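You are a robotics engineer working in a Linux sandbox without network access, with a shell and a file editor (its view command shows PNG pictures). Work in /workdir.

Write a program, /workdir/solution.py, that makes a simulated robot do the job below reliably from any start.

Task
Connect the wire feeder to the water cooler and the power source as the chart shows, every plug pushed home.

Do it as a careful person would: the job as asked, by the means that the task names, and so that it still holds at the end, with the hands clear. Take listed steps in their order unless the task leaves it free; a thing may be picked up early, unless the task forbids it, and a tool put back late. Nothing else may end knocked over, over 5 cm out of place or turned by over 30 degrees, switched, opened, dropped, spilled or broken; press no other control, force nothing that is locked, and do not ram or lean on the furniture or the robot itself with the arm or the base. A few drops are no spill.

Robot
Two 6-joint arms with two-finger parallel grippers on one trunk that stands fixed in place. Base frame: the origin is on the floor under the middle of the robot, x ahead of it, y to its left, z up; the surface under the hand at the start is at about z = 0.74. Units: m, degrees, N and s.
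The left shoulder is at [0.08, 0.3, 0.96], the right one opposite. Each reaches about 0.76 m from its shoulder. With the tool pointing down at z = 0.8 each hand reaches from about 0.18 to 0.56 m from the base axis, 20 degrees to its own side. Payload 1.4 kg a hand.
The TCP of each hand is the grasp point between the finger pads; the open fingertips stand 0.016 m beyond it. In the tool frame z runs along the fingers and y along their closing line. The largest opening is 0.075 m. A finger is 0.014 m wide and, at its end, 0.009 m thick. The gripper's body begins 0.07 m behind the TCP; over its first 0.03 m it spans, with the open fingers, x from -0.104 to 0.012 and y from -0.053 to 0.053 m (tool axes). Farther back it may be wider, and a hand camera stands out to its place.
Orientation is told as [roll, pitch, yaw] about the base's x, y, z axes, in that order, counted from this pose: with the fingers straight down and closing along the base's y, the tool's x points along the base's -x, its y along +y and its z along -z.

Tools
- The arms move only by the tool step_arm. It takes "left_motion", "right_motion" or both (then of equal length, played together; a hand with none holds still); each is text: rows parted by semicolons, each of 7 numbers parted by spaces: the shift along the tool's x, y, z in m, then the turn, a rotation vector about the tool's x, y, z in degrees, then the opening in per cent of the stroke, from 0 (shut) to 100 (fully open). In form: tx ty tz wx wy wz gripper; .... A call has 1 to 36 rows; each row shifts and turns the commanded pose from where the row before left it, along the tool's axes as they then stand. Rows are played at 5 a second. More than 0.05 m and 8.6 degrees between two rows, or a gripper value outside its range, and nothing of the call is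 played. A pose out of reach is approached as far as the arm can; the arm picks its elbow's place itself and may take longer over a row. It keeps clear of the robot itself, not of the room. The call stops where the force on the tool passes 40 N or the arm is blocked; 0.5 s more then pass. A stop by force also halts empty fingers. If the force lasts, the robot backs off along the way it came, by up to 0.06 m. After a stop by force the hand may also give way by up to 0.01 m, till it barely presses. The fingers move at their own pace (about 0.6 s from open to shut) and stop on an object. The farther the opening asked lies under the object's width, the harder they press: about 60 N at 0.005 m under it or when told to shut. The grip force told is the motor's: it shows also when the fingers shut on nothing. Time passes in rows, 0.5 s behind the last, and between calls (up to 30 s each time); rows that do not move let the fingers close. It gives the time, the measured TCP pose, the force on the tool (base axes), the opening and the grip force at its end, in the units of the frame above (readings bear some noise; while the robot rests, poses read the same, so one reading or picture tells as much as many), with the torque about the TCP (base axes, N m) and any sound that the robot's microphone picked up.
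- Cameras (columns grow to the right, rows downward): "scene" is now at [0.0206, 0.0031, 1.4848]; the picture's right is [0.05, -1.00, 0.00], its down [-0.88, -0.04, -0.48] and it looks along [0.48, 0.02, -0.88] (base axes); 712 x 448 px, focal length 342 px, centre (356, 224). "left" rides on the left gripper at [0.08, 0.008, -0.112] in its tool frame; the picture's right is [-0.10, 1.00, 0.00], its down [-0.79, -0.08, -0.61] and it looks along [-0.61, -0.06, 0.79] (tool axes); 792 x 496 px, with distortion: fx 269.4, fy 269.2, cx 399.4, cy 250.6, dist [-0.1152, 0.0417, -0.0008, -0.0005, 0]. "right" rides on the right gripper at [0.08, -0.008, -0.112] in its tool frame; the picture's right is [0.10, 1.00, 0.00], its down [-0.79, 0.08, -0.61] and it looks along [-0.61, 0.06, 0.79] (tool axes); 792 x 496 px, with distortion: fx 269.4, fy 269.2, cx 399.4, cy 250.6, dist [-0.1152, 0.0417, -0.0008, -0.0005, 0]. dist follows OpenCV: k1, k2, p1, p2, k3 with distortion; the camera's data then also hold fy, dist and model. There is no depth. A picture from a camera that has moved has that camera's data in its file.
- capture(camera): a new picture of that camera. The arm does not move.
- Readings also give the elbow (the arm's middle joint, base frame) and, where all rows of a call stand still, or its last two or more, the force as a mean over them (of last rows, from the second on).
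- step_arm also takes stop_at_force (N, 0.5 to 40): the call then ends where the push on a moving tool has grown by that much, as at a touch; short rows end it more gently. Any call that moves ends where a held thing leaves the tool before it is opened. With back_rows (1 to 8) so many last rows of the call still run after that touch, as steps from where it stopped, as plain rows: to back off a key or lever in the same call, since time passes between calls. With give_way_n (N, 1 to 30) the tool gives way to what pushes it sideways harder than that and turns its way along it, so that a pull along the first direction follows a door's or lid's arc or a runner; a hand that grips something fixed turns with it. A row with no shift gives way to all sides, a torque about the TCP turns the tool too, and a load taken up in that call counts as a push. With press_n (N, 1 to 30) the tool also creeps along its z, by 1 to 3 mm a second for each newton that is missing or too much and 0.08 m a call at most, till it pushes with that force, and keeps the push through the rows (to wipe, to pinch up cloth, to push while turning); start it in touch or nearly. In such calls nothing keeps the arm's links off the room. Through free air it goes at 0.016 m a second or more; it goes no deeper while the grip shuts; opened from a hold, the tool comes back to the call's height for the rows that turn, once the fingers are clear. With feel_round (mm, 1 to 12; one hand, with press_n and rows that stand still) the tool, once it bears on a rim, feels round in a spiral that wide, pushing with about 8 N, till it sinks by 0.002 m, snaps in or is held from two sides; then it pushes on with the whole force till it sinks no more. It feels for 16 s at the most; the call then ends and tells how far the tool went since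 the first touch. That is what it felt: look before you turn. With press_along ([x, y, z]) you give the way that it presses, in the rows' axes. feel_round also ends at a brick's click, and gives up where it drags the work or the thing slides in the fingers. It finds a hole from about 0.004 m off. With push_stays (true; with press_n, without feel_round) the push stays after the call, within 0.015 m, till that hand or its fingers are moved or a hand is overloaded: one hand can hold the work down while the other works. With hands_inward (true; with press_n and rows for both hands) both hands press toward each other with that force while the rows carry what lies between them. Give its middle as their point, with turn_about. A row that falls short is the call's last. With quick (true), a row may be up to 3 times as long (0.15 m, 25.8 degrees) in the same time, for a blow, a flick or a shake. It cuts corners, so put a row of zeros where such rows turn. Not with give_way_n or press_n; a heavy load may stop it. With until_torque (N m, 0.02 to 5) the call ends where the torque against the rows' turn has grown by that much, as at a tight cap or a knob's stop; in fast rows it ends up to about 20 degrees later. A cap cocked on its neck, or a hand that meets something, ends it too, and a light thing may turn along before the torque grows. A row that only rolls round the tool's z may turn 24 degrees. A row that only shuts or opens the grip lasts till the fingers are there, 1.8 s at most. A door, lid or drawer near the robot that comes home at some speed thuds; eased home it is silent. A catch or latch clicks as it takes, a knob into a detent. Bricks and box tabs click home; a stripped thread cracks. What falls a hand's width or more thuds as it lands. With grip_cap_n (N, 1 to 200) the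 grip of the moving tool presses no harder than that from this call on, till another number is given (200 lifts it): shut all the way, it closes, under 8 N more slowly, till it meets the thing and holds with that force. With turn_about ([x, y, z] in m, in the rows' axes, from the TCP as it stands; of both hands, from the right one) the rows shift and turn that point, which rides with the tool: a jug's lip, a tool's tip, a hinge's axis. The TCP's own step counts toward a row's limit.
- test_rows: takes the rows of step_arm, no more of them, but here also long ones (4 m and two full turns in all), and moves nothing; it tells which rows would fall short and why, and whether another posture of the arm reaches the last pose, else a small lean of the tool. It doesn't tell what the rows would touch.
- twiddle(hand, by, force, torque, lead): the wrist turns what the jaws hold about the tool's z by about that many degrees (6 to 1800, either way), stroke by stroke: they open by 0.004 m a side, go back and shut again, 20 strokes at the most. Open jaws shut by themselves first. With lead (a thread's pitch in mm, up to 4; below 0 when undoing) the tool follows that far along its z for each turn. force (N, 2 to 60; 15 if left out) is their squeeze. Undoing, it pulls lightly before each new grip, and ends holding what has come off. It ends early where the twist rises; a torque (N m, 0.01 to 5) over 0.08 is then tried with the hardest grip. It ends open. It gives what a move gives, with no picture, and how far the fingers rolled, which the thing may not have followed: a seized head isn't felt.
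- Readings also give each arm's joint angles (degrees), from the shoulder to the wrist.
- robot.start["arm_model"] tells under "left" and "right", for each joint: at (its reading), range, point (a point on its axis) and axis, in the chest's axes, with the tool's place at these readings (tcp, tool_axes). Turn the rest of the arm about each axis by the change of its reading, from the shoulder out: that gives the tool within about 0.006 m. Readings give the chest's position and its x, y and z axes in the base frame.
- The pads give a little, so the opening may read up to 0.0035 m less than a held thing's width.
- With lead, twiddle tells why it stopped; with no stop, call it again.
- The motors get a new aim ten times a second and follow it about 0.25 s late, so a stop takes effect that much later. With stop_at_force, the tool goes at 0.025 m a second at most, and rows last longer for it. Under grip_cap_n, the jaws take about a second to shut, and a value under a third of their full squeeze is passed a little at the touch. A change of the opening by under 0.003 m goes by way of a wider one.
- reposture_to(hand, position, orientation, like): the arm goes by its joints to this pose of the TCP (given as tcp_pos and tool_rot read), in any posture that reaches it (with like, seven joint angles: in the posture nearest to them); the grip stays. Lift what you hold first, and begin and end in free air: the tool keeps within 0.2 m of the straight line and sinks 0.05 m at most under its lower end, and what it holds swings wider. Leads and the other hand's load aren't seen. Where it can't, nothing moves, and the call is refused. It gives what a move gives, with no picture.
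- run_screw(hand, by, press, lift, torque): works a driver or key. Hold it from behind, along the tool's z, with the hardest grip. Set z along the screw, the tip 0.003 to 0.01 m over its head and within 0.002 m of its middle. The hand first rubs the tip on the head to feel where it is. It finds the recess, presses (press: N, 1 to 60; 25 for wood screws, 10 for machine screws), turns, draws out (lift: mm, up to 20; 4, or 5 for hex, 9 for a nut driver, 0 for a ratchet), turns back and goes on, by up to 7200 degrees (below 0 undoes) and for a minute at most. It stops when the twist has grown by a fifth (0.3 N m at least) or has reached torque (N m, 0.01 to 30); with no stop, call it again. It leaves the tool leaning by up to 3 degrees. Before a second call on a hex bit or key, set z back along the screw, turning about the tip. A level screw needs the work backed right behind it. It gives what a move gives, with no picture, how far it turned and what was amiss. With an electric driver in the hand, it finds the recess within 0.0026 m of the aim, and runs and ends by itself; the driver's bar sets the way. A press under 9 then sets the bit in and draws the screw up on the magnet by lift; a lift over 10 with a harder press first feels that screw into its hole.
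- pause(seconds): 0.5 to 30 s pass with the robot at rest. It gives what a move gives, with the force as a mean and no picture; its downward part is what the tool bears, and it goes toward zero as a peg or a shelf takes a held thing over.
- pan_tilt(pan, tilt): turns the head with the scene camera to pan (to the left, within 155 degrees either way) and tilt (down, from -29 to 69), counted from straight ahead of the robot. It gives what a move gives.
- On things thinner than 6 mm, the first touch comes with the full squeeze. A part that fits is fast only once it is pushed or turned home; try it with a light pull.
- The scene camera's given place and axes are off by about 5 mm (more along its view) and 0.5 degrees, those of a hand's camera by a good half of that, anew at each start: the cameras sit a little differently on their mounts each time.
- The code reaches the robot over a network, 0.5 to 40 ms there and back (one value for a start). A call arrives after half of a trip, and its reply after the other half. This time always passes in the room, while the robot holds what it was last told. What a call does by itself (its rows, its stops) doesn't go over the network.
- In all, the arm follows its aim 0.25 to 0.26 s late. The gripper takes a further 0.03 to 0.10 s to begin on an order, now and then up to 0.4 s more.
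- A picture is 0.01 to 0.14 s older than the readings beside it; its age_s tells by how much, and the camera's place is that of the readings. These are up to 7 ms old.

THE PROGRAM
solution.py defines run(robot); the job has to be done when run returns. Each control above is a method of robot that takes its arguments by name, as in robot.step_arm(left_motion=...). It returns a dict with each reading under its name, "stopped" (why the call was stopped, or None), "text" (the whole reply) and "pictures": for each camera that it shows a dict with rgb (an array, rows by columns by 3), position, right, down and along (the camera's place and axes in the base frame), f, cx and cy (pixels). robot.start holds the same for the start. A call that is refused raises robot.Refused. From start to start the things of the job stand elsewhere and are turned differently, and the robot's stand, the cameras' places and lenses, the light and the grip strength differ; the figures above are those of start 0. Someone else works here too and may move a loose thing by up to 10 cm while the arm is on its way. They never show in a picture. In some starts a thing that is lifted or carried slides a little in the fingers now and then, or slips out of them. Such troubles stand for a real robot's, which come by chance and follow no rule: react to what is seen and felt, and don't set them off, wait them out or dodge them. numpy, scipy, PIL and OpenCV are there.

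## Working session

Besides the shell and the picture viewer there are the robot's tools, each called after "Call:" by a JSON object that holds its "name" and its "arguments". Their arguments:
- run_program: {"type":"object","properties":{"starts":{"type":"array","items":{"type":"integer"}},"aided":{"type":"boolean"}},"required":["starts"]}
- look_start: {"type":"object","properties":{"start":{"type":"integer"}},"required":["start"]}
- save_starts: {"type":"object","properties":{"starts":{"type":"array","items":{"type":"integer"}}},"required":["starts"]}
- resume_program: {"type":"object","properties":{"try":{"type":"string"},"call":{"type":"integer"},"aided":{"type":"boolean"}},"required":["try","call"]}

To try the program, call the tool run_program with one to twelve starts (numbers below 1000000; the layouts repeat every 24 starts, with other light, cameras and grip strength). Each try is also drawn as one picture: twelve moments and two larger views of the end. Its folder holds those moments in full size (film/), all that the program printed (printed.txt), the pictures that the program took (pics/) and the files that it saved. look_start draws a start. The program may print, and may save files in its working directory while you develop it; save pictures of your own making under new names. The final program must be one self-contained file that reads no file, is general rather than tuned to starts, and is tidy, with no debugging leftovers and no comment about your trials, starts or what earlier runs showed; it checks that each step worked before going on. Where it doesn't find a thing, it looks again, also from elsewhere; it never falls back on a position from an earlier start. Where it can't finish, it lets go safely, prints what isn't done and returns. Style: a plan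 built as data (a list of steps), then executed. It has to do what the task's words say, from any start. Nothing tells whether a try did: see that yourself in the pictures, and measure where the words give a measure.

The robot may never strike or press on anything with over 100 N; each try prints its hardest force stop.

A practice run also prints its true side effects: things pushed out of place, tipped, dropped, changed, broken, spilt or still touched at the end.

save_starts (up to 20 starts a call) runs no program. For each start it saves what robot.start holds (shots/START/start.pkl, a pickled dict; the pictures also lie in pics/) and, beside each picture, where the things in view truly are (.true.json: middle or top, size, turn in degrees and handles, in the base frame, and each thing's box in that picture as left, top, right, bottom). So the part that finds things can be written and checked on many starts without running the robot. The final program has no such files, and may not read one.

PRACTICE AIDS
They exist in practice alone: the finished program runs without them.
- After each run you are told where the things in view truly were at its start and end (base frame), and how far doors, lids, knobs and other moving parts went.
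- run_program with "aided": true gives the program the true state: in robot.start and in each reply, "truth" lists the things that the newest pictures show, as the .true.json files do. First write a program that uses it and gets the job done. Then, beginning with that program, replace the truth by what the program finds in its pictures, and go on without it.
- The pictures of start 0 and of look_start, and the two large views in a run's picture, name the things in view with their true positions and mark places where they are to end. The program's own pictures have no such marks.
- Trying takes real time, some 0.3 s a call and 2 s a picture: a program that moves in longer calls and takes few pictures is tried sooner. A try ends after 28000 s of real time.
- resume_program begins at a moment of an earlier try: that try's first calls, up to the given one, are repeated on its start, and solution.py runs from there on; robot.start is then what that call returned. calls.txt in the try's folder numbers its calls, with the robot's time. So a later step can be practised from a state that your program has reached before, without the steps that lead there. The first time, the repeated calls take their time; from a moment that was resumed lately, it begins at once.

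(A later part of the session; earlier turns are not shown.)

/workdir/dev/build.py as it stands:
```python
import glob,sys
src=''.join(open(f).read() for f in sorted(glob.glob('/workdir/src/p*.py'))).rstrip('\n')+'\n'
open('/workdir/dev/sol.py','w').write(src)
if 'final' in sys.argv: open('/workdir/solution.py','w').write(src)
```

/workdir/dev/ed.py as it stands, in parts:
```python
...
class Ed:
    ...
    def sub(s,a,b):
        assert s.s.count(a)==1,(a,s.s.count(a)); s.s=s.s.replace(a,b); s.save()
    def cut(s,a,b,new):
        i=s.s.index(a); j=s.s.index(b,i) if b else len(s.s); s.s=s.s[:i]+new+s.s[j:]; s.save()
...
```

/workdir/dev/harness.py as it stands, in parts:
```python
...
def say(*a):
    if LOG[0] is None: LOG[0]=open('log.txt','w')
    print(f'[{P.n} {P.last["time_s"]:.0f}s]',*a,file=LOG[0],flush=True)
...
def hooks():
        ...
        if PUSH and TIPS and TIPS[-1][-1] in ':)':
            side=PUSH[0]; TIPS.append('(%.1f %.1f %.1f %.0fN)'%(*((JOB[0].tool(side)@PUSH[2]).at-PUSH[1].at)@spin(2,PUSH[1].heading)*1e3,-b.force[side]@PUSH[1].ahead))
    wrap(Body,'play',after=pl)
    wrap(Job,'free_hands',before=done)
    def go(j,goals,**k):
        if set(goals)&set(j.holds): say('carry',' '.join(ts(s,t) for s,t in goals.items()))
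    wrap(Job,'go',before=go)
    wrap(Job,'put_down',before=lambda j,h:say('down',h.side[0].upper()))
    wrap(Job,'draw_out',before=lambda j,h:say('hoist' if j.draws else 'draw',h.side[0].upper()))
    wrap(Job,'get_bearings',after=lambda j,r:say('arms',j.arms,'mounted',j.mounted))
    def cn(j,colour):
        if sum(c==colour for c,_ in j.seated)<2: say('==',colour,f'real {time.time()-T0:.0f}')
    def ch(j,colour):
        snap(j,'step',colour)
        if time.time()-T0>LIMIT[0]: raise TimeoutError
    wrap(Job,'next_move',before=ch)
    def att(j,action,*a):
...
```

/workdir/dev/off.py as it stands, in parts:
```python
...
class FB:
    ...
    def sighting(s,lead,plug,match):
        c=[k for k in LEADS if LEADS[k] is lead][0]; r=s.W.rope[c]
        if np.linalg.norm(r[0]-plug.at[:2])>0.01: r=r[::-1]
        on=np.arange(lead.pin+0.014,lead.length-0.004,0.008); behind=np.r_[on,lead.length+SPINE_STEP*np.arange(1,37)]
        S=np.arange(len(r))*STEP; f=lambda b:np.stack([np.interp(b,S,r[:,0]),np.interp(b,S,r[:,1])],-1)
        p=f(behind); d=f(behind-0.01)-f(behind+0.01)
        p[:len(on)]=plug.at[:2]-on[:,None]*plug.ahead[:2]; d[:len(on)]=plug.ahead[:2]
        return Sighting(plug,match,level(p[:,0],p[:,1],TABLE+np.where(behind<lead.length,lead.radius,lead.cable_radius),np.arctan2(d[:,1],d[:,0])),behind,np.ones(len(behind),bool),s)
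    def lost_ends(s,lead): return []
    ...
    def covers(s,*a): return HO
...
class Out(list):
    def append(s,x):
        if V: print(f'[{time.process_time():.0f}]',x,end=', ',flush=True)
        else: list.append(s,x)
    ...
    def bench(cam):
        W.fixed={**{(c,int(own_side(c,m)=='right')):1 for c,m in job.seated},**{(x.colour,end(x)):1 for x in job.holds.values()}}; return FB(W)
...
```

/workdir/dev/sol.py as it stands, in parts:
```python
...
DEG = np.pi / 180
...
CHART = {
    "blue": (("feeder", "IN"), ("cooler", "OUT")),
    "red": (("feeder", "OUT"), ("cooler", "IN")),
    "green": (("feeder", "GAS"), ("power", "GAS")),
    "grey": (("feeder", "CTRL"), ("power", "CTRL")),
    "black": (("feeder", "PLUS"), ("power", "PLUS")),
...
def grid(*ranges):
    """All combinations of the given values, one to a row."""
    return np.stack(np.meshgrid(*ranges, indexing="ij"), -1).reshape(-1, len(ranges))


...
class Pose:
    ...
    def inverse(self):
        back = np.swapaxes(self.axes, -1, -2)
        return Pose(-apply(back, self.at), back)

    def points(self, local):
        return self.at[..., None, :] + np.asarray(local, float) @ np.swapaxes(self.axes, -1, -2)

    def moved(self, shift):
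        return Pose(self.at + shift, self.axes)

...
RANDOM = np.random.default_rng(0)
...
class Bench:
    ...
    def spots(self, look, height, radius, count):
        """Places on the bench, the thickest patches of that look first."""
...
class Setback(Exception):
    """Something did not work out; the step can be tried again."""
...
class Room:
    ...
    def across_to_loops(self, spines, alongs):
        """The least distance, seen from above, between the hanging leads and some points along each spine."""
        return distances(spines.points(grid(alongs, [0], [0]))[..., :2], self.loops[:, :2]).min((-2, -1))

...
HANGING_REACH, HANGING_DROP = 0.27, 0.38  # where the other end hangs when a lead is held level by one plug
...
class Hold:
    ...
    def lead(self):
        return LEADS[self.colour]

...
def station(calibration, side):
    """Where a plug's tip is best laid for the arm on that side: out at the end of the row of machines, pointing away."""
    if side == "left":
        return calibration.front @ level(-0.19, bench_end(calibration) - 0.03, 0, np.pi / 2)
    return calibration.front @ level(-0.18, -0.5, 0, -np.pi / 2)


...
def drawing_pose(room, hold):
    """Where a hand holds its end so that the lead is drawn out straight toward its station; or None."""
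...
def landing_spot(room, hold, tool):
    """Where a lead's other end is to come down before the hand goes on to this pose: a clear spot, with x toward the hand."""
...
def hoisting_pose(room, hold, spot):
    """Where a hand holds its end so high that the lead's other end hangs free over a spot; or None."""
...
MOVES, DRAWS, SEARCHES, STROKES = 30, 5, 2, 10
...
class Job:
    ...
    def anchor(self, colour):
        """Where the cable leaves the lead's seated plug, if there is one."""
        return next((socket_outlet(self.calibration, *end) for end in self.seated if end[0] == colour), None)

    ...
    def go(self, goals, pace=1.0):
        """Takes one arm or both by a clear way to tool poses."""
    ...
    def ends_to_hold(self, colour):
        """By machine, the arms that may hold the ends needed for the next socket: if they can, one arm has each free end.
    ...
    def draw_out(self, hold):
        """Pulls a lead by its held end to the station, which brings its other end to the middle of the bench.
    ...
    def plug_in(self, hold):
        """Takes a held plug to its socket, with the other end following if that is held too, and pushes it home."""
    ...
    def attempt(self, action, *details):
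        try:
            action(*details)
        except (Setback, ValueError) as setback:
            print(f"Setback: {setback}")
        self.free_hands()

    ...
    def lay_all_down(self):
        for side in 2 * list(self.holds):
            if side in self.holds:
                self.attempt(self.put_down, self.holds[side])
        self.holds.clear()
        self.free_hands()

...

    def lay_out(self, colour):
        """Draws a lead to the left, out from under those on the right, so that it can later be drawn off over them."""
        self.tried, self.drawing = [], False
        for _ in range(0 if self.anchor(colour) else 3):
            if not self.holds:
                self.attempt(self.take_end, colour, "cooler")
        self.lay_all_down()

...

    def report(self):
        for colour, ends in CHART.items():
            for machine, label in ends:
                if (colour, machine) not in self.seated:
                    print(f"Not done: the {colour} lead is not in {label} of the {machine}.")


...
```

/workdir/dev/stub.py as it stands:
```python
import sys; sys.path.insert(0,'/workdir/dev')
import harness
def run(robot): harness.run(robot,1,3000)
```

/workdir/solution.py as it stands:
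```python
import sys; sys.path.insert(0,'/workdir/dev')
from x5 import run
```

```bash
cd /workdir; cp -r src old/src11; cat > /tmp/e1.py <<'EOF'
import sys; sys.path.insert(0,'dev'); from ed import Ed
e=Ed('p6')
e.sub("HANGING_REACH, HANGING_DROP = 0.27, 0.38","HANGING_REACH, HANGING_DROP = 0.18, 0.45")
e.sub('''    lanes = np.arange(-0.19, -0.085, 0.01)
    length = hold.cable + hold.lead.length - 0.03
''','''    lanes = np.arange(-0.21, -0.085, 0.01)
    length = hold.cable + hold.lead.length + 0.02
''')
e.sub('''    return spots[np.argmin(clutter + 4 * np.abs(lanes + 0.15) + RANDOM.uniform(0, 0.3, len(lanes)))]
''','''    clutter += 12 * (0.05 - room.across_to_loops(spots, (0.03, 0.06, 0.09))).clip(0)
    return spots[np.argmin(clutter + 4 * np.abs(lanes + 0.15) + RANDOM.uniform(0, 0.3, len(lanes)))]


def leaving_spot(room, hold, landing):
    """Where that end is to leave the bench: near where it lies, so that little is dragged, but short of what hangs over it."""
    along, aside, _ = landing.inverse().points(np.vstack([room.loops, room.far_balls[0]])).T
    overhead = along[(along < (landing.inverse() @ hold.spine).at[0]) & (np.abs(aside) < 0.15)]
    lying = (landing.inverse() @ hold.sighting.spine).at[:, 0].min()
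    return landing.moved(max(lying, overhead.max(initial=-1) + 0.07) * landing.ahead)
''')
e.sub('''    """Where a hand holds its end so high that the lead's other end hangs free over a spot; or None."""
    swing, dip, roll, ahead = grid(np.arange(-10, 11, 10) * DEG, np.arange(0, 31, 15) * DEG, np.arange(-90, 91, 15) * DEG, (0, -0.05, 0.05)).T
''','''    """Where a hand holds its end so high that the lead's other end hangs free over a spot, or as near as it can; or None."""
    swing, dip, roll, ahead = grid(np.arange(-10, 11, 10) * DEG, np.arange(0, 31, 15) * DEG, np.arange(-90, 91, 15) * DEG,
                                   np.arange(0, 0.41, 0.04)).T
''')
e.sub("- 0.002 * dip - 0.1 * np.abs(ahead)","- 0.002 * dip - 0.1 * ahead")
e.sub('''    merit = (gap - 0.014 * np.abs(roll) - 0.002 * np.abs(lean)''','''    merit = (gap - 0.03 * roll ** 2 - 0.005 * np.abs(roll) - 0.002 * np.abs(lean)''')
e.sub("0.005 * under_camera","0.008 * under_camera")
e=Ed('p4')
e.cut("    def covers(self","    def lost_ends(","")
e=Ed('p7')
e.cut("    def draw_out(self","    def plug_in(",'''    def draw_out(self, hold):
        """Hoists a lead by its held end, which frees it of what lies on it, and lays it straight from the bench's middle to the station."""
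        room = self.room(hold.side)
        self.draws, self.misses = self.draws + 1, 0
        tool = drawing_pose(room, hold)
        if not tool:
            raise Setback("there is no room to draw it out")
        landing = landing_spot(room, hold, tool)
        hoists = [hoisting_pose(room, hold, spot) for spot in (leaving_spot(room, hold, landing), landing)]
        for pose in filter(None, (*hoists, tool)):
            self.go({hold.side: pose}, pace=0.5)

''')
e.sub('''        hindered = not hold or self.misses > 1 or self.draws == 1 and hold.sighting.bench.covers(hold.lead, hold.sighting, hold.behind)
        if hindered and self.holds and self.draws < DRAWS:''','''        if (not hold or self.misses > 1) and self.holds and self.draws < DRAWS:''')
e.sub('''        """Draws a lead to the left, out from under those on the right, so that it can later be drawn off over them."""
        self.tried, self.drawing = [], False
        for _ in range(0 if self.anchor(colour) else 3):
            if not self.holds:
                self.attempt(self.take_end, colour, "cooler")
''','''        """Draws a lead out to the side, so that its ends stay in reach when the others hang over the bench."""
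        self.tried, self.drawing, self.draws = [], True, 0
        for _ in range(0 if self.anchor(colour) else 5):
            if not self.holds:
                self.attempt(self.take_end, colour, "cooler")
            if self.holds and not self.draws:
                self.attempt(self.draw_out, *self.holds.values())
''')
EOF
cat dev/ed.py; python3 /tmp/e1.py; python3 dev/build.py; cat dev/off.py; cat dev/f.sh
```

```text
import glob
class Ed:
    def __init__(s,p): s.p=p if '/' in p else glob.glob(f'/workdir/src/{p}_*.py')[0]; s.s=open(s.p).read()
    def sub(s,a,b):
        assert s.s.count(a)==1,(a,s.s.count(a)); s.s=s.s.replace(a,b); s.save()
    def cut(s,a,b,new):
        i=s.s.index(a); j=s.s.index(b,i) if b else len(s.s); s.s=s.s[:i]+new+s.s[j:]; s.save()
    def save(s): open(s.p,'w').write(s.s)
"""offline: the whole job with ideal arms and a follow-the-leader rope. off.py [-v] starts"""
import sys; sys.path.insert(0,'/workdir/dev')
from e1 import *
import sol, harness as H, pickle, time, re
V='-v' in sys.argv; HO='-h' in sys.argv
STEP=0.01
class FB:
    def __init__(s,W): s.W=W; s.im={}; s.found={}
    def plugs(s,lead):
        c=[k for k in LEADS if LEADS[k] is lead][0]; return [(s.W.plug(c,e),0.7) for e in (0,1) if (c,e) not in s.W.fixed]
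    def sighting(s,lead,plug,match):
        c=[k for k in LEADS if LEADS[k] is lead][0]; r=s.W.rope[c]
        if np.linalg.norm(r[0]-plug.at[:2])>0.01: r=r[::-1]
        on=np.arange(lead.pin+0.014,lead.length-0.004,0.008); behind=np.r_[on,lead.length+SPINE_STEP*np.arange(1,37)]
        S=np.arange(len(r))*STEP; f=lambda b:np.stack([np.interp(b,S,r[:,0]),np.interp(b,S,r[:,1])],-1)
        p=f(behind); d=f(behind-0.01)-f(behind+0.01)
        p[:len(on)]=plug.at[:2]-on[:,None]*plug.ahead[:2]; d[:len(on)]=plug.ahead[:2]
        return Sighting(plug,match,level(p[:,0],p[:,1],TABLE+np.where(behind<lead.length,lead.radius,lead.cable_radius),np.arctan2(d[:,1],d[:,0])),behind,np.ones(len(behind),bool),s)
    def lost_ends(s,lead): return []
    def shows(s,look,points):
        if look not in s.im:
            im=-np.ones((1000,1000),np.float32)
            for c in LEADS:
                if LEADS[c].look==look: cv2.polylines(im,[np.rint(s.W.rope[c]*500+[200,500]).astype(np.int32)],False,1.0,5)
            s.im[look]=im
        return sample(s.im[look],points[...,:2]*500+[200,500])
    clutter=Bench.clutter; ends=Bench.ends
    def covers(s,*a): return HO
class World:
    def __init__(s,n,job):
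        T={}
        for cam in('scene','left','right'):
            for t in truth(n,cam): T[(t['name'],tuple(np.round(t.get('centre',[0]),2)))]=t
        F=job.calibration.panel('feeder'); s.rope={}; s.fixed={}
        for c,l in LEADS.items():
            ps=sorted([np.array(k[1][:2]) for k in T if k[0]==c+' plug'],key=lambda p:-p@F.axes[:2,1])
            if len(ps)<2: ps=[ps[0]+0.52*F.axes[:2,1],ps[0]]
            m=(ps[0]+ps[-1])/2; d=unit(ps[-1]-ps[0]); N=round((CABLE_LENGTH+2*l.length)/STEP)+1
            s.rope[c]=m+(np.arange(N)-(N-1)/2)[:,None]*STEP*d
    def fine(s,c): r=s.rope[c]; return np.vstack([r,(r[1:]+r[:-1])/2])
    def plug(s,c,e):
        r=s.rope[c][::1-2*e]; d=r[0]-r[6]; return level(*r[0],TABLE+LEADS[c].radius,np.arctan2(d[1],d[0]))
    def drag(s,c,e,spine,behind):
        r=s.rope[c][::1-2*e]; k=max(round(behind/STEP)+3,9)
        r[:k]=spine.at[:2]+(behind-np.arange(k)*STEP)[:,None]*unit(spine.ahead[:2])
        if (c,1-e) in s.fixed:
            a,b=r[k-1].copy(),r[-9].copy(); ta=unit(r[k-1]-r[k-2]); tb=unit(r[-8]-r[-9]); t=np.linspace(0,1,len(r)-9-k+2)[:,None]; L=len(t)*STEP*1.1
            r[k-1:-8]=(2*t**3-3*t**2+1)*a+(t**3-2*t**2+t)*L*ta+(3*t**2-2*t**3)*b+(t**3-t**2)*L*tb
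        else:
            for i in range(k,len(r)): r[i]=r[i-1]+STEP*unit(unit(r[i]-r[i-1])+0.15*unit(r[i-1]-r[i-2]))
class Out(list):
    def append(s,x):
        if V: print(f'[{time.process_time():.0f}]',x,end=', ',flush=True)
        else: list.append(s,x)
def run(n):
    class R: Refused=Exception
    r=R(); r.start=pickle.load(open(f'/workdir/shots/{n}/start.pkl','rb')); job=Job(r); H.JOB[0]=job; job.arms=list(SIDES)
    job.look('scene',r.start['pictures']['scene']); st=true_state(n); job.calibration.state[:9]=np.where(st!=0,st,job.calibration.state[:9]); W=World(n,job); out=Out(); B=job.body; rows=[0]
    for s in SIDES: B.read[s]=forward(s,PARKED)
    def end(h):
        if not hasattr(h.sighting,'e'): h.sighting.e=int(np.linalg.norm(W.rope[h.colour][0]-h.sighting.plug.at[:2])>0.02)
        return h.sighting.e
    def play(paths,**k):
        for poses in zip(*paths.values()):
            rows[0]+=1
            for s,p in zip(paths,poses):
                a=B.read[s]
                for t in (0.33,0.66,1):
                    B.read[s]=B.aim[s]=a.toward(p,t); h=job.holds.get(s)
                    W.fixed={**{(c,int(own_side(c,m)=='right')):1 for c,m in job.seated},**{(x.colour,end(x)):1 for x in job.holds.values()}}
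                    if h: W.drag(h.colour,end(h),job.tool(s)@h.in_hand,h.behind)
    B.play=play; cur=[None]
    def grip(s,o): B.grip[s]=o; B.opening[s]=o or 2*cur[0].radius-0.002
    B.set_grip=grip
    job.look=lambda *a,**k:None
    def bench(cam):
        W.fixed={**{(c,int(own_side(c,m)=='right')):1 for c,m in job.seated},**{(x.colour,end(x)):1 for x in job.holds.values()}}; return FB(W)
    job.bench=bench
    def aim(h): end(h); cur[0]=h; out.append(H.hs(h).split(' match')[0] if V else H.hs(h)[:2]); return h
    job.aim_again=aim
    def push(p): job.glide(p.side,p.tool_at(job.holds[p.side].lead.pin*INWARD/MM)); out.append('IN')
    Push.run=push
    go=job.go
    def go2(goals,**k):
        if V and set(goals)&set(job.holds): out.append('>'+' '.join(H.ts(s,t) for s,t in goals.items()))
        go(goals)
    job.go=go2
    pd=job.put_down
    def pd2(h):
        if V: out.append('down%s(%.0f|%.0f)'%(h.side[0].upper(),job.place_for(h).merit*1e3,job.place_for(h,True).merit*1e3) if h.machine else 'down')
        pd(h)
    job.put_down=pd2
    ds=job.draw_out
    def ds2(h):
        hoist=job.draws; out.append('hoist' if hoist else 'draw'); ds(h)
        if hoist:
            sp=job.tool(h.side)@h.in_hand; spot=landing_spot(job.room(h.side),h,job.tool(h.side)); r=W.rope[h.colour][::1-2*end(h)]
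            r[:]=sp.at[:2]+(h.behind-np.arange(len(r))*STEP)[:,None]*spot.ahead[:2]
    job.draw_out=ds2
    sol.MOVES=12; sol.print=lambda *a:out.append('!!'+a[0][-14:])
    t=time.process_time()
    for a,*d in make_plan()[1:7]:
        if a!='uncover': out.append(('\n  ' if V else '| ')+d[0])
        getattr(job,a)(*d)
    print(n,len(job.seated),f'{time.process_time()-t:.0f}s rows {rows[0]}',(', ' if V else ' ').join(out),flush=True)
for n in sys.argv[1:]:
    if n[0]!='-': run(int(n))
sed -E 's/\[[0-9]+\] //g; s/ r0//g; s/ h7//g; s/ s(53|50|62) l4.//g'
```

```bash
cd /workdir; cat > /tmp/e2.py <<'EOF'
import sys; sys.path.insert(0,'dev'); from ed import Ed
e=Ed('p7')
e.cut("    def lay_out(self","    def report(",'''    def work_on(self, colour, is_done):
        self.tried, self.laid, self.draws, self.searches = [], None, 0, 0
        for _ in range(MOVES):
            if self.searches >= SEARCHES or is_done():
                break
            self.attempt(self.next_move, colour)
        self.lay_all_down()

    def lay_out(self, colour):
        """Draws a lead out to the side, so that its ends stay in reach when the others hang over the bench."""
        self.work_on(colour, lambda: self.draws or len(self.ends_to_hold(colour)) < 2)

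    def connect(self, colour):
        """Brings this lead's plugs into their sockets, unless they sit there."""
        self.work_on(colour, lambda: all((colour, machine) in self.seated for machine, _ in CHART[colour]))

''')
e=Ed('dev/off.py')
e.sub("        hoist=job.draws; out.append('hoist' if hoist else 'draw'); ds(h)\n        if hoist:","        out.append('hoist'); ds(h)\n        if 1:")
e.sub("    def covers(s,*a): return HO\n","")
e=Ed('dev/harness.py')
e.sub("say('hoist' if j.draws else 'draw',","say('hoist',")
EOF
python3 /tmp/e2.py; python3 dev/build.py; cp dev/stub.py solution.py; (timeout 500 python3 dev/off.py -v 3 | sh dev/f.sh > /tmp/o3.txt 2>&1 &  timeout 500 python3 dev/off.py -v 10 | sh dev/f.sh > /tmp/o10.txt 2>&1; wait); cat /tmp/o3.txt /tmp/o10.txt
```

```text
  black, L~f 23/+15@89 s34 flip l0 m2, hoist, >L 16/+8@80 h53 r-75, >L 14/+16@80 h53 r-60, >L 8/+52@89 dip-20, R~p 18/-1@-100 s34 flip l-20 m1, downR(20|20), >R 18/-45@-91 h8 L 17/+6@89 h8, R!p 18/-42@-91 m14, downL(3|16), >L 17/+37@79 h8 R 12/-9@-51 h8, L!f 18/+33@79 m14, >L 9/-11@-0 h6 R 20/-46@-71, IN, >R 6/-29@-21 h6 r35, IN, 
  green, L~f 16/+48@101 s36 flip l0 m2, hoist, >L 10/+23@86 h53 r-60, >L 11/+18@86 h53 r-60, >L 8/+52@89 dip-20, R~p 12/+10@-94 s104 flip l0 m-1, downR(21|21), >R 16/-43@-91 L 15/-3@89, R!p 16/-46@-91 m14, downL(3|16), >L 17/+43@84 R 9/+1@-46, L!f 18/+40@84 m14, >L 8/+0@-0 h6 R 20/-34@-81, IN, >R 1/-18@-21 h6 r20, IN, 
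  grey, L~f 16/+26@93 s28 flip l0 m3, hoist, >L 11/+30@81 h53 r-60, >L 13/+18@81 h53 r-60, >L 8/+52@89 dip-20, R~p 18/+2@-101 s28 flip l-20 m1, downR(19|19), >R 18/-46@-91 h8 L 17/+3@89 h8, R!p 18/-43@-91 r7 m12, downL(2|13), >L 17/+43@84 h8 R 9/+1@-46 h11, L!f 18/+40@84 r7 m12, >L 8/-5@-0 h12 R 20/-40@-81, IN, >R 3/-24@-21 h12, IN, 
  red, L~c 6/+17@69 s92 flip l0 r15 m-4, hoist, >L 16/+23@91 h50 r-60, >L 16/+17@91 h50 r-75, >L 16/+48@89 dip-20, downL(19|19), >L 11/+47@89, 
  blue, L~c 12/+25@103 s92 flip l0 m-1, hoist, >L 12/+24@101 h50 r-60, >L 10/+17@101 h50 r-75, >L 16/+48@89 dip-20, R~f 7/+5@-78 s28 flip l-20 r-15 m-3, downR(17|21), >R 20/-42@-86 L 23/-1@94, R!f 20/-38@-86 m14, downL(-14|18), >L 20/+43@89 R 9/+8@-41, L!c 19/+46@89 m14, >R 8/+11@-0 h6 L 19/+44@79, IN, >L 5/+30@-2 h6, IN, 
  red, R~f 14/+8@-86 s28 flip l40 m1, hoist, >R 17/-18@-87 h53 r60, >R 17/-14@-87 h53 r60, >R 16/-48@-111 dip-20, L~c 19/+1@93 s44 flip l0 m-8, downL(17|16), >L 17/+46@89 R 18/-0@-91, downR(9|9), >R 17/-49@-121 r-20, R!f 17/-45@-121 m11, hoist, >R 16/-53@-88 h57 dip-15 r30, >R 14/-23@-78 h53 r90, >R 16/-46@-91, L~c 18/-4@92 s92 flip l0 r15 m-19, downL(-7|20), >L 15/+43@84 R 8/+7@-46, L!c 15/+46@84 m14, >R 8/+5@-0 h12 L 19/+38@79, IN, >L 5/+22@-2 h6, IN, 3 10 120s rows 1226 

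  black, L~f 24/+15@90 s34 flip l0 m2, hoist, >L 13/+13@95 h53 r-75, >L 14/+16@95 h53 r-75, >L 17/+52@90 dip-20, R~p 13/-2@-86 s34 flip l0 m2, downR(18|15), >R 18/-34@-90 h8 L 19/+18@90 h8, R!p 18/-30@-90 m14, downL(13|17), >L 18/+48@90 h8 R 8/+2@-55 h11, L!f 18/+44@90 m14, >L 9/-11@-0 h6 r-10 R 20/-46@-80, IN, >R 6/-34@-3 h6 r35, IN, 
  green, L~f 11/+15@98 s28 flip l0 r15 m-1, hoist, >L 13/+16@96 h53 r-75, >L 14/+20@96 h53 r-75, >L 17/+54@90 dip-20, R~p 12/+4@-84 s28 flip l-20 m-4, downR(9|12), >R 18/-49@-95 r-20 L 16/-1@85, R!p 20/-45@-95 m13, downL(12|17), >L 20/+46@90 R 11/+3@-55, L!f 20/+43@90 m14, >L 8/+0@0 h6 R 20/-34@-90, IN, >R 4/-21@-3 h6, IN, 
  grey, L~f 19/+24@96 s28 flip l0 m-1, hoist, >L 14/+28@96 h53 r-60, >L 14/+20@96 h53 r-75, >L 17/+54@90 dip-20, R~p 12/+4@-84 s36 flip l-20 m-6, downR(9|12), >R 18/-50@-95 h8 r-20 L 16/-2@85 h8, R!p 20/-47@-95 r7 m12, downL(8|15), >L 18/+44@90 h8 R 8/+1@-55 h11, L!f 18/+41@90 r-7 m12, >L 8/-6@0 h12 R 20/-38@-70, IN, >R 5/-27@-3 h12, IN, 
  red, L~c 13/+32@76 s28 flip l0 m3, hoist, >L 17/+28@89 h53 r-60, >L 17/+20@89 h53 r-60, >L 17/+54@90 dip-20, downL(17|17), >L 18/+48@90, 
  blue, R~f 11/-42@-101 s28 l0 m3, hoist, >R 15/-62@-87 h53 r90, >R 18/-16@-87 h53 r60, >R 16/-50@-90, L~c 19/+0@93 s28 flip l40 m-6, downR(19|19), >R 19/-46@-80 L 27/-1@100, R!f 19/-45@-80 m14, downL(-12|7), >L 9/+36@80 R 8/-5@-65 h15, L!c 10/+33@80 m14, >R 8/+11@-0 h6 L 21/+44@80, IN, >L 7/+31@0 h6, IN, 
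  red, R~f 17/+3@-90 s28 flip l0 m3, hoist, >R 18/-18@-86 h53 r60, >R 18/-16@-86 h53 r60, >R 16/-50@-100 dip-20, L~c 20/+0@94 s28 flip l20 m-2, downR(3|14), >R 18/-38@-85 r-20 L 25/+9@95, R!f 20/-35@-85 m12, downL(3|9), >L 17/+44@80 r20 R 14/+2@-50, L!c 20/+41@80 m14, >R 8/+5@0 h12 L 21/+38@80, IN, >L 7/+23@0 h6, IN, 10 10 102s rows 1125 
```

Call:
{"name": "run_program", "arguments": {"starts": [3,4,5,10,11,0,2,20], "aided": true}}

```text
start 3: the program ran to its end; ended at 1285 s after 640 calls; force stops 0; side effects: none; picture: runs/027_start3/film.png
truly, at the start (base frame, m): blue hose middle [0.388, 0.061, 0.748]; blue plug middle [0.316, 0.299, 0.75], turned -160.0 degrees; blue plug middle [0.45, -0.179, 0.749], turned 11.0 degrees; red hose middle [0.325, -0.009, 0.748]; red plug middle [0.422, 0.218, 0.749], turned 154.0 degrees; red plug middle [0.258, -0.248, 0.749], turned -13.0 degrees; green hose middle [0.342, 0.223, 0.752]; green plug middle [0.294, 0.467, 0.749], turned -167.0 degrees; green plug middle [0.398, -0.019, 0.749], turned 15.0 degrees; grey lead middle [0.323, -0.006, 0.746]; grey plug middle [0.297, 0.244, 0.752], turned -173.0 degrees; grey plug middle [0.343, -0.256, 0.752], turned 4.0 degrees; black lead middle [0.235, -0.14, 0.748]; black plug middle [0.232, 0.121, 0.753], turned -179.0 degrees; black plug middle [0.238, -0.401, 0.753], turned 1.0 degrees; water cooler middle [0.61, 0.25, 0.861], turned -90.0 degrees
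truly, at the end (base frame, m): blue hose middle [0.34, 0.2, 0.774]; blue plug middle [0.475, 0.29, 0.794], turned -80.0 degrees; blue plug middle [0.45, 0.098, 0.794], turned 141.0 degrees; red hose middle [0.339, 0.122, 0.803]; red plug middle [0.475, 0.211, 0.795], turned -92.0 degrees; red plug middle [0.452, 0.042, 0.854], turned -86.0 degrees; green hose middle [0.371, -0.097, 0.793]; green plug middle [0.453, -0.012, 0.794], turned 90.0 degrees; green plug middle [0.527, -0.214, 0.794], turned 72.0 degrees; grey lead middle [0.197, 0.399, 0.626]; grey plug middle [0.245, 0.293, 0.754], turned 22.0 degrees; black lead middle [0.329, -0.214, 0.775]; black plug middle [0.45, -0.122, 0.794], turned -83.0 degrees; black plug middle [0.48, -0.329, 0.794], turned -110.0 degrees; water cooler middle [0.61, 0.25, 0.861], turned -90.0 degrees
seated 10 missing ['grey/f', 'grey/p'] setbacks 6 real 2711 cpu 266

start 4: the program ran to its end; ended at 1418 s after 683 calls; force stops 2, the hardest at 52 N; side effects: hook red lead a on the floor; hook red lead b on the floor; picture: runs/027_start4/film.png
truly, at the start (base frame, m): blue hose middle [0.468, 0.068, 0.75]; blue plug middle [0.424, 0.312, 0.749], turned 7.0 degrees; blue plug middle [0.517, -0.175, 0.749], turned -163.0 degrees; red hose middle [0.386, -0.005, 0.746]; red plug middle [0.367, 0.242, 0.749], turned 0.0 degrees; red plug middle [0.439, -0.246, 0.749], turned -161.0 degrees; green hose middle [0.474, -0.195, 0.746]; green plug middle [0.503, 0.052, 0.749], turned 173.0 degrees; green plug middle [0.458, -0.443, 0.749], turned -2.0 degrees; grey lead middle [0.361, -0.237, 0.746]; grey plug middle [0.343, 0.013, 0.752], turned -176.0 degrees; grey plug middle [0.384, -0.488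, 0.752], turned 5.0 degrees; black lead middle [0.288, -0.149, 0.748]; black plug middle [0.301, 0.112, 0.753], turned -3.0 degrees; black plug middle [0.275, -0.41, 0.753], turned 177.0 degrees; water cooler middle [0.66, 0.2, 0.861], turned -90.0 degrees
truly, at the end (base frame, m): blue hose middle [0.4, 0.136, 0.781]; blue plug middle [0.526, 0.24, 0.794], turned 170.0 degrees; blue plug middle [0.522, 0.036, 0.794], turned -80.0 degrees; green hose middle [0.362, -0.153, 0.767]; green plug middle [0.524, -0.074, 0.794], turned 91.0 degrees; green plug middle [0.366, -0.356, 0.749], turned 19.0 degrees; grey lead middle [0.375, -0.191, 0.793]; grey plug middle [0.426, 0.01, 0.753], turned -54.0 degrees; grey plug middle [0.512, -0.347, 0.853], turned -138.0 degrees; black lead middle [0.376, -0.282, 0.778]; black plug middle [0.519, -0.184, 0.794], turned -69.0 degrees; black plug middle [0.502, -0.411, 0.794], turned -103.0 degrees
seated 8 missing ['red/f', 'red/c', 'green/p', 'grey/f', 'grey/p'] setbacks 13 real 2738 cpu 319

start 5: the program ran to its end; ended at 1193 s after 647 calls; force stops 0; side effects: none; picture: runs/027_start5/film.png
truly, at the start (base frame, m): blue hose middle [0.42, 0.037, 0.748]; blue plug middle [0.403, 0.284, 0.749], turned 4.0 degrees; blue plug middle [0.428, -0.211, 0.749], turned -179.0 degrees; red hose middle [0.317, 0.017, 0.746]; red plug middle [0.308, 0.265, 0.749], turned 177.0 degrees; red plug middle [0.325, -0.231, 0.749], turned -180.0 degrees; green hose middle [0.411, -0.127, 0.746]; green plug middle [0.462, 0.116, 0.749], turned 165.0 degrees; green plug middle [0.38, -0.373, 0.749], turned 176.0 degrees; grey lead middle [0.308, -0.217, 0.746]; grey plug middle [0.293, 0.034, 0.752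], turned -176.0 degrees; grey plug middle [0.326, -0.467, 0.752], turned 4.0 degrees; black lead middle [0.248, -0.134, 0.748]; black plug middle [0.248, 0.127, 0.753], turned 0.0 degrees; black plug middle [0.248, -0.395, 0.753], turned -180.0 degrees; water cooler middle [0.607, 0.188, 0.861], turned -91.0 degrees
truly, at the end (base frame, m): blue hose middle [0.35, 0.139, 0.772]; blue plug middle [0.472, 0.229, 0.794], turned 59.0 degrees; blue plug middle [0.476, 0.045, 0.794], turned 100.0 degrees; red hose middle [0.351, 0.055, 0.799]; red plug middle [0.472, 0.149, 0.795], turned -91.0 degrees; red plug middle [0.476, -0.011, 0.854], turned -89.0 degrees; green hose middle [0.38, -0.116, 0.804]; green plug middle [0.476, -0.064, 0.795], turned -95.0 degrees; green plug middle [0.501, -0.265, 0.795], turned -108.0 degrees; grey lead middle [0.348, -0.209, 0.832]; grey plug middle [0.47, -0.119, 0.854], turned -89.0 degrees; grey plug middle [0.479, -0.325, 0.855], turned -106.0 degrees; black lead middle [0.328, -0.26, 0.778]; black plug middle [0.469, -0.174, 0.794], turned -73.0 degrees; black plug middle [0.46, -0.384, 0.794], turned -108.0 degrees; water cooler middle [0.607, 0.188, 0.861], turned -91.0 degrees
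seated 10 missing [] setbacks 6 real 2172 cpu 193

start 10: the program ran to its end; ended at 1594 s after 766 calls; force stops 13, the hardest at 57 N; side effects: none; picture: runs/027_start10/film.png
truly, at the start (base frame, m): blue hose middle [0.453, -0.247, 0.748]; blue plug middle [0.506, -0.005, 0.749], turned 168.0 degrees; blue plug middle [0.407, -0.491, 0.749], turned -11.0 degrees; red hose middle [0.351, -0.001, 0.749]; red plug middle [0.389, 0.243, 0.749], turned -3.0 degrees; red plug middle [0.272, -0.234, 0.753], turned 162.0 degrees; green hose middle [0.453, -0.166, 0.746]; green plug middle [0.425, 0.08, 0.749], turned 5.0 degrees; green plug middle [0.49, -0.412, 0.749], turned -173.0 degrees; grey lead middle [0.368, -0.087, 0.746]; grey plug middle [0.341, 0.162, 0.752], turned -178.0 degrees; grey plug middle [0.394, -0.336, 0.752], turned 0.0 degrees; black lead middle [0.291, -0.192, 0.748]; black plug middle [0.293, 0.069, 0.753], turned -179.0 degrees; black plug middle [0.29, -0.453, 0.753], turned -180.0 degrees; water cooler middle [0.66, 0.2, 0.861], turned -90.0 degrees
truly, at the end (base frame, m): blue hose middle [0.416, 0.248, 0.767]; blue plug middle [0.484, 0.462, 0.749], turned 144.0 degrees; blue plug middle [0.523, 0.083, 0.795], turned 83.0 degrees; red hose middle [0.394, 0.106, 0.799]; red plug middle [0.525, 0.161, 0.794], turned 79.0 degrees; red plug middle [0.514, 0.028, 0.854], turned 100.0 degrees; green hose middle [0.401, 0.074, 0.748]; green plug middle [0.434, -0.023, 0.749], turned 26.0 degrees; green plug middle [0.477, -0.071, 0.749], turned 27.0 degrees; grey lead middle [0.345, 0.182, 0.746]; grey plug middle [0.417, 0.391, 0.754], turned 74.0 degrees; grey plug middle [0.372, -0.056,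 0.752], turned -172.0 degrees; black lead middle [0.381, -0.269, 0.781]; black plug middle [0.481, -0.135, 0.795], turned -93.0 degrees; black plug middle [0.531, -0.409, 0.795], turned -95.0 degrees
TIMEOUT
seated 9 missing ['blue/c', 'green/f', 'green/p', 'grey/f', 'grey/p'] setbacks 20 real 3020 cpu 351

start 11: the program ran to its end; ended at 1799 s after 825 calls; force stops 0; side effects: hook blue lead a on the floor; hook blue lead b on the floor; picture: runs/027_start11/film.png
truly, at the start (base frame, m): blue hose middle [0.52, 0.126, 0.746]; blue plug middle [0.541, 0.373, 0.749], turned -4.0 degrees; blue plug middle [0.495, -0.121, 0.749], turned 174.0 degrees; red hose middle [0.429, -0.042, 0.747]; red plug middle [0.381, 0.201, 0.749], turned -169.0 degrees; red plug middle [0.486, -0.283, 0.749], turned 5.0 degrees; green hose middle [0.477, -0.118, 0.746]; green plug middle [0.506, 0.128, 0.749], turned 173.0 degrees; green plug middle [0.448, -0.365, 0.749], turned -6.0 degrees; grey lead middle [0.351, -0.172, 0.746]; grey plug middle [0.351, 0.079, 0.752], turned -180.0 degrees; grey plug middle [0.354, -0.423, 0.752], turned 0.0 degrees; black lead middle [0.289, -0.169, 0.748]; black plug middle [0.277, 0.091, 0.753], turned 2.0 degrees; black plug middle [0.3, -0.43, 0.753], turned -177.0 degrees; water cooler middle [0.66, 0.2, 0.861], turned -90.0 degrees
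truly, at the end (base frame, m): red hose middle [0.399, 0.073, 0.805]; red plug middle [0.525, 0.16, 0.795], turned -87.0 degrees; red plug middle [0.524, -0.01, 0.854], turned -105.0 degrees; green hose middle [0.4, -0.164, 0.779]; green plug middle [0.527, -0.065, 0.794], turned -86.0 degrees; green plug middle [0.523, -0.268, 0.794], turned -93.0 degrees; grey lead middle [0.394, -0.219, 0.825]; grey plug middle [0.524, -0.12, 0.853], turned -68.0 degrees; grey plug middle [0.514, -0.329, 0.854], turned -99.0 degrees; black lead middle [0.383, -0.276, 0.776]; black plug middle [0.526, -0.175, 0.794], turned -84.0 degrees; black plug middle [0.51, -0.391, 0.794], turned -95.0 degrees
TIMEOUT
seated 8 missing ['blue/f', 'blue/c'] setbacks 33 real 3014 cpu 426

start 0: the program did not end by itself; ended at 850 s after 422 calls; force stops 0; side effects: hook black lead a on the floor; hook black lead b on the floor; hook black lead is still touched; picture: runs/027_start0/film.png
truly, at the start (base frame, m): blue hose middle [0.382, 0.149, 0.746]; blue plug middle [0.384, 0.397, 0.749], turned 178.0 degrees; blue plug middle [0.381, -0.099, 0.749], turned 176.0 degrees; red hose middle [0.323, 0.195, 0.746]; red plug middle [0.347, 0.441, 0.749], turned 172.0 degrees; red plug middle [0.299, -0.052, 0.749], turned 173.0 degrees; green hose middle [0.328, -0.118, 0.746]; green plug middle [0.336, 0.13, 0.749], turned 177.0 degrees; green plug middle [0.32, -0.367, 0.749], turned 174.0 degrees; grey lead middle [0.246, -0.133, 0.746]; grey plug middle [0.244, 0.118, 0.752], turned -179.0 degrees; grey plug middle [0.252, -0.384, 0.752], turned 1.0 degrees; black lead middle [0.176, 0.014, 0.748]; black plug middle [0.179, 0.275, 0.753], turned -1.0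 degrees; black plug middle [0.174, -0.247, 0.753], turned 180.0 degrees; water cooler middle [0.56, 0.3, 0.861], turned -90.0 degrees
truly, at the end (base frame, m): blue hose middle [0.331, 0.239, 0.776]; blue plug middle [0.426, 0.34, 0.794], turned 83.0 degrees; blue plug middle [0.484, 0.157, 0.795], turned 99.0 degrees; red hose middle [0.331, 0.167, 0.807]; red plug middle [0.426, 0.26, 0.795], turned -84.0 degrees; red plug middle [0.485, 0.102, 0.854], turned -93.0 degrees; green hose middle [0.351, -0.042, 0.777]; green plug middle [0.487, 0.048, 0.794], turned -89.0 degrees; green plug middle [0.461, -0.166, 0.794], turned -106.0 degrees; grey lead middle [0.339, -0.09, 0.828]; grey plug middle [0.482, -0.006, 0.854], turned -76.0 degrees; grey plug middle [0.439, -0.223, 0.854], turned 85.0 degrees; water cooler middle [0.56, 0.3, 0.861], turned -90.0 degrees; power source middle [0.596, -0.268, 0.871], turned -106.0 degrees

start 2: the program ran to its end; ended at 1490 s after 764 calls; force stops 1, the hardest at 40 N; side effects: none; picture: runs/027_start2/film.png
truly, at the start (base frame, m): blue hose middle [0.465, 0.042, 0.746]; blue plug middle [0.466, 0.29, 0.749], turned 2.0 degrees; blue plug middle [0.449, -0.205, 0.749], turned 176.0 degrees; red hose middle [0.342, 0.0, 0.746]; red plug middle [0.368, 0.247, 0.749], turned 169.0 degrees; red plug middle [0.316, -0.247, 0.749], turned 172.0 degrees; green hose middle [0.359, -0.273, 0.746]; green plug middle [0.361, -0.025, 0.749], turned 174.0 degrees; green plug middle [0.357, -0.522, 0.749], turned 178.0 degrees; grey lead middle [0.296, -0.244, 0.746]; grey plug middle [0.3, 0.007, 0.752], turned 180.0 degrees; grey plug middle [0.295, -0.495, 0.752], turned 0.0 degrees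; black lead middle [0.258, -0.119, 0.748]; black plug middle [0.278, 0.142, 0.753], turned -5.0 degrees; black plug middle [0.238, -0.379, 0.753], turned 176.0 degrees; water cooler middle [0.602, 0.133, 0.861], turned -89.0 degrees
truly, at the end (base frame, m): blue hose middle [0.342, 0.087, 0.773]; blue plug middle [0.466, 0.171, 0.794], turned -90.0 degrees; blue plug middle [0.467, -0.005, 0.794], turned -90.0 degrees; red hose middle [0.343, 0.011, 0.8]; red plug middle [0.468, 0.091, 0.794], turned 90.0 degrees; red plug middle [0.467, -0.059, 0.854], turned 89.0 degrees; green hose middle [0.349, -0.216, 0.781]; green plug middle [0.464, -0.114, 0.794], turned 79.0 degrees; green plug middle [0.477, -0.339, 0.794], turned 89.0 degrees; grey lead middle [0.252, -0.107, 0.767]; grey plug middle [0.354, -0.019, 0.757], turned 109.0 degrees; grey plug middle [0.29, -0.335, 0.755], turned -6.0 degrees; black lead middle [0.323, -0.332, 0.773]; black plug middle [0.457, -0.224, 0.794], turned -89.0 degrees; black plug middle [0.454, -0.461, 0.794], turned -98.0 degrees
seated 10 missing ['grey/f', 'grey/p'] setbacks 9 real 2857 cpu 293

start 20: the program did not end by itself; ended at 734 s after 375 calls; force stops 1, the hardest at 40 N; side effects: hook blue lead a is still touched; picture: runs/027_start20/film.png
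truly, at the start (base frame, m): blue hose middle [0.481, 0.151, 0.746]; blue plug middle [0.501, 0.398, 0.749], turned 175.0 degrees; blue plug middle [0.462, -0.097, 0.749], turned -4.0 degrees; red hose middle [0.35, 0.004, 0.746]; red plug middle [0.346, 0.252, 0.749], turned 178.0 degrees; red plug middle [0.353, -0.244, 0.749], turned 179.0 degrees; green hose middle [0.394, -0.159, 0.746]; green plug middle [0.378, 0.089, 0.749], turned -178.0 degrees; green plug middle [0.411, -0.407, 0.749], turned 180.0 degrees; grey lead middle [0.296, -0.103, 0.746]; grey plug middle [0.279, 0.147, 0.752], turned -176.0 degrees; grey plug middle [0.317, -0.353, 0.752], turned 4.0 degrees; black lead middle [0.234, -0.071, 0.748]; black plug middle [0.232, 0.19, 0.753], turned 0.0 degrees; black plug middle [0.235, -0.332, 0.753], turned -179.0 degrees; water cooler middle [0.607, 0.186, 0.861], turned -88.0 degrees
truly, at the end (base frame, m): blue hose middle [0.439, 0.173, 0.766]; blue plug middle [0.359, 0.072, 0.806], turned 175.0 degrees; blue plug middle [0.473, 0.02, 0.749], turned 174.0 degrees; red hose middle [0.305, 0.133, 0.746]; red plug middle [0.297, 0.381, 0.749], turned 2.0 degrees; red plug middle [0.324, -0.114, 0.749], turned -174.0 degrees; green hose middle [0.36, -0.164, 0.786]; green plug middle [0.476, -0.065, 0.795], turned 89.0 degrees; green plug middle [0.494, -0.273, 0.795], turned 84.0 degrees; grey lead middle [0.347, -0.215, 0.834]; grey plug middle [0.471, -0.12, 0.855], turned 82.0 degrees; grey plug middle [0.476, -0.331, 0.855], turned 78.0 degrees; black lead middle [0.33, -0.268, 0.776]; black plug middle [0.469, -0.174, 0.794], turned -81.0 degrees; black plug middle [0.461, -0.392, 0.794], turned -104.0 degrees; water cooler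 middle [0.602, 0.178, 0.861], turned -83.0 degrees
```

```bash
cd /workdir; cat dev/sm.py; tail -3 runs/027_start0/printed.txt runs/027_start20/printed.txt; dmesg 2>/dev/null | tail -3; python3 dev/sm.py '027_start3' 
```

```text
"""compact log: sm.py run [from_call [to_call]]"""
import sys,re,glob
C='-c' in sys.argv; A=[a for a in sys.argv if a!='-c']
for d in sorted(glob.glob('/workdir/runs/'+A[1])):
    lo=int(A[2]) if len(A)>2 else 0; hi=int(A[3]) if len(A)>3 else 1e9
    print('#####',d.split('/')[-1],end=''); 
    for l in open(d+'/log.txt'):
        m=re.match(r'\[(\d+) (\d+)s\] (.*)',l)
        if not m:
            if 'sol.py' in l or 'Error' in l: print('\n',l.rstrip()[-60:],end='')
            continue
        n,t,s=int(m[1]),m[2],m[3].strip()
        if not lo<=n<=hi: continue
        if s.startswith('=='): w=s.split(); print(f'\n{w[1]} {t}s:',end='')
        elif s.startswith('hold'): print(f' [{n}]',re.sub(r' match| l4[678]| s(53|50|62)\b| r0| l0','',s[5:].split(' T(')[0]),end='')
        elif s.startswith('BLIND'): print(' blind',end='')
        elif s.startswith('nohold'): print(f' [{n}] NOHOLD',end='')
        elif s.startswith('draw'): print(' draw',end='')
        elif s.startswith('hoist'): print(' HOIST',end='')
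        elif s.startswith('down'): print(' down',end='')
        elif s.startswith('carry') and C: print(' >'+s[6:],end='')
        elif s.startswith('shut'):
            z=float(re.search(r'tool err \[([^\]]*)\]',s)[1].split()[2])
            if z>3.5: print(f' high{z:.0f}',end='')
        elif s.startswith('!!'): print(' !!',s.split(': ',1)[-1].replace('the force on the tool passed its limit at','').replace('a move was stopped in','')[:48].split('(the')[0]+';',end='')
        elif s.startswith('push'): w=s.split(); print(f' push{w[1]}{n}'+(f' roll{w[3]}' if w[3]!='0' else ''),end='')
        elif s.startswith('tips'): print(f' x{s.count("[")}',end='')
        elif s.startswith('| heard'): print(' '+s[9:].upper().replace('SNAP','ok'),end='')
        elif s.startswith('| stopped') and ('touch' in s or 'grown' in s or 'push' in s): print(' touch',end='')
        elif 'out of reach' in s: print(' SHORT',end='')
    print()
##### 027_start3
black 22s: [10] L~f 23/+15@88 s34 flip m2 0.83 HOIST [20] R~p 10/-3@-87 s34 flip r-15 m-1 0.79 down [33] R!p 17/-45@-92 m14 0.76 down [46] L!f 18/+39@81 m14 0.81 pushLf54 ok x1 pushRp81 roll35 ok x1
green 180s: [101] L~f 15/+48@100 s28 flip m2 0.84 HOIST [111] R~p 10/+8@-91 s80 flip m0 0.80 down [124] R!p 15/-48@-80 m14 0.71 down [137] L!f 18/+36@82 m14 0.83 pushLf145 ok x1 pushRp167 roll20 ok x1
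grey 341s: [187] L~f 16/+26@94 s28 flip m3 0.75 HOIST [197] R~p 14/+2@-101 s28 flip l-20 m1 0.74 high9 down [210] R!p 16/-45@-69 r-7 m8 0.60 down [223] L!f 18/+37@80 r7 m9 0.60 pushLf231 ok x1 pushRp257 roll-5 ok x2
red 508s: [281] L~c 5/+24@75 s28 flip r15 m-1 0.70 HOIST down
blue 549s: [297] L~c 17/+40@86 s28 flip m3 0.54 HOIST [307] R~f 15/+3@-94 s28 flip l-20 m1 0.47 down [320] R!f 21/-44@-86 m14 0.55 down [333] L!c 18/+43@87 m14 0.59 pushRf341 ok x1 pushLc364 ok x1
red 710s: [382] R~f 10/+7@-92 s92 flip l40 r-15 m-5 0.43 blind HOIST [392] L~c 21/+0@107 s28 flip l20 m-7 0.60 down [405] R!f 19/-44@-112 m14 0.44 down [418] L~c 26/+22@173 s80 flip l-20 r-15 m-27 0.00 !! it is not where it was seen; [422] L~c 13/+18@158 s200 flip l40 r-15 m-28 0.00 !! it is not where it was seen; HOIST [430] L~c 14/+1@95 s28 flip r15 m-23 0.32 down [446] NOHOLD HOIST !! the right arm fell short; [452] NOHOLD HOIST [456] L~c 10/-1@93 s36 flip r30 m-41 0.40 high5 down !! the right arm fell short; down !! the right arm fell short; down [471] L!c 25/+40@91 r15 m5 0.78 high6 pushRf479 POP !! the plug did not click home; x9 down POP down [548] R!f 15/-42@-92 m10 0.47 [555] L~c 12/+3@86 s44 flip l20 r15 m-26 0.69 blind down THUD [568] L!c 18/+39@87 r-7 m7 0.71 pushRf576 ok x6 pushLc616 ok x1tail: option used in invalid context -- 3
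```

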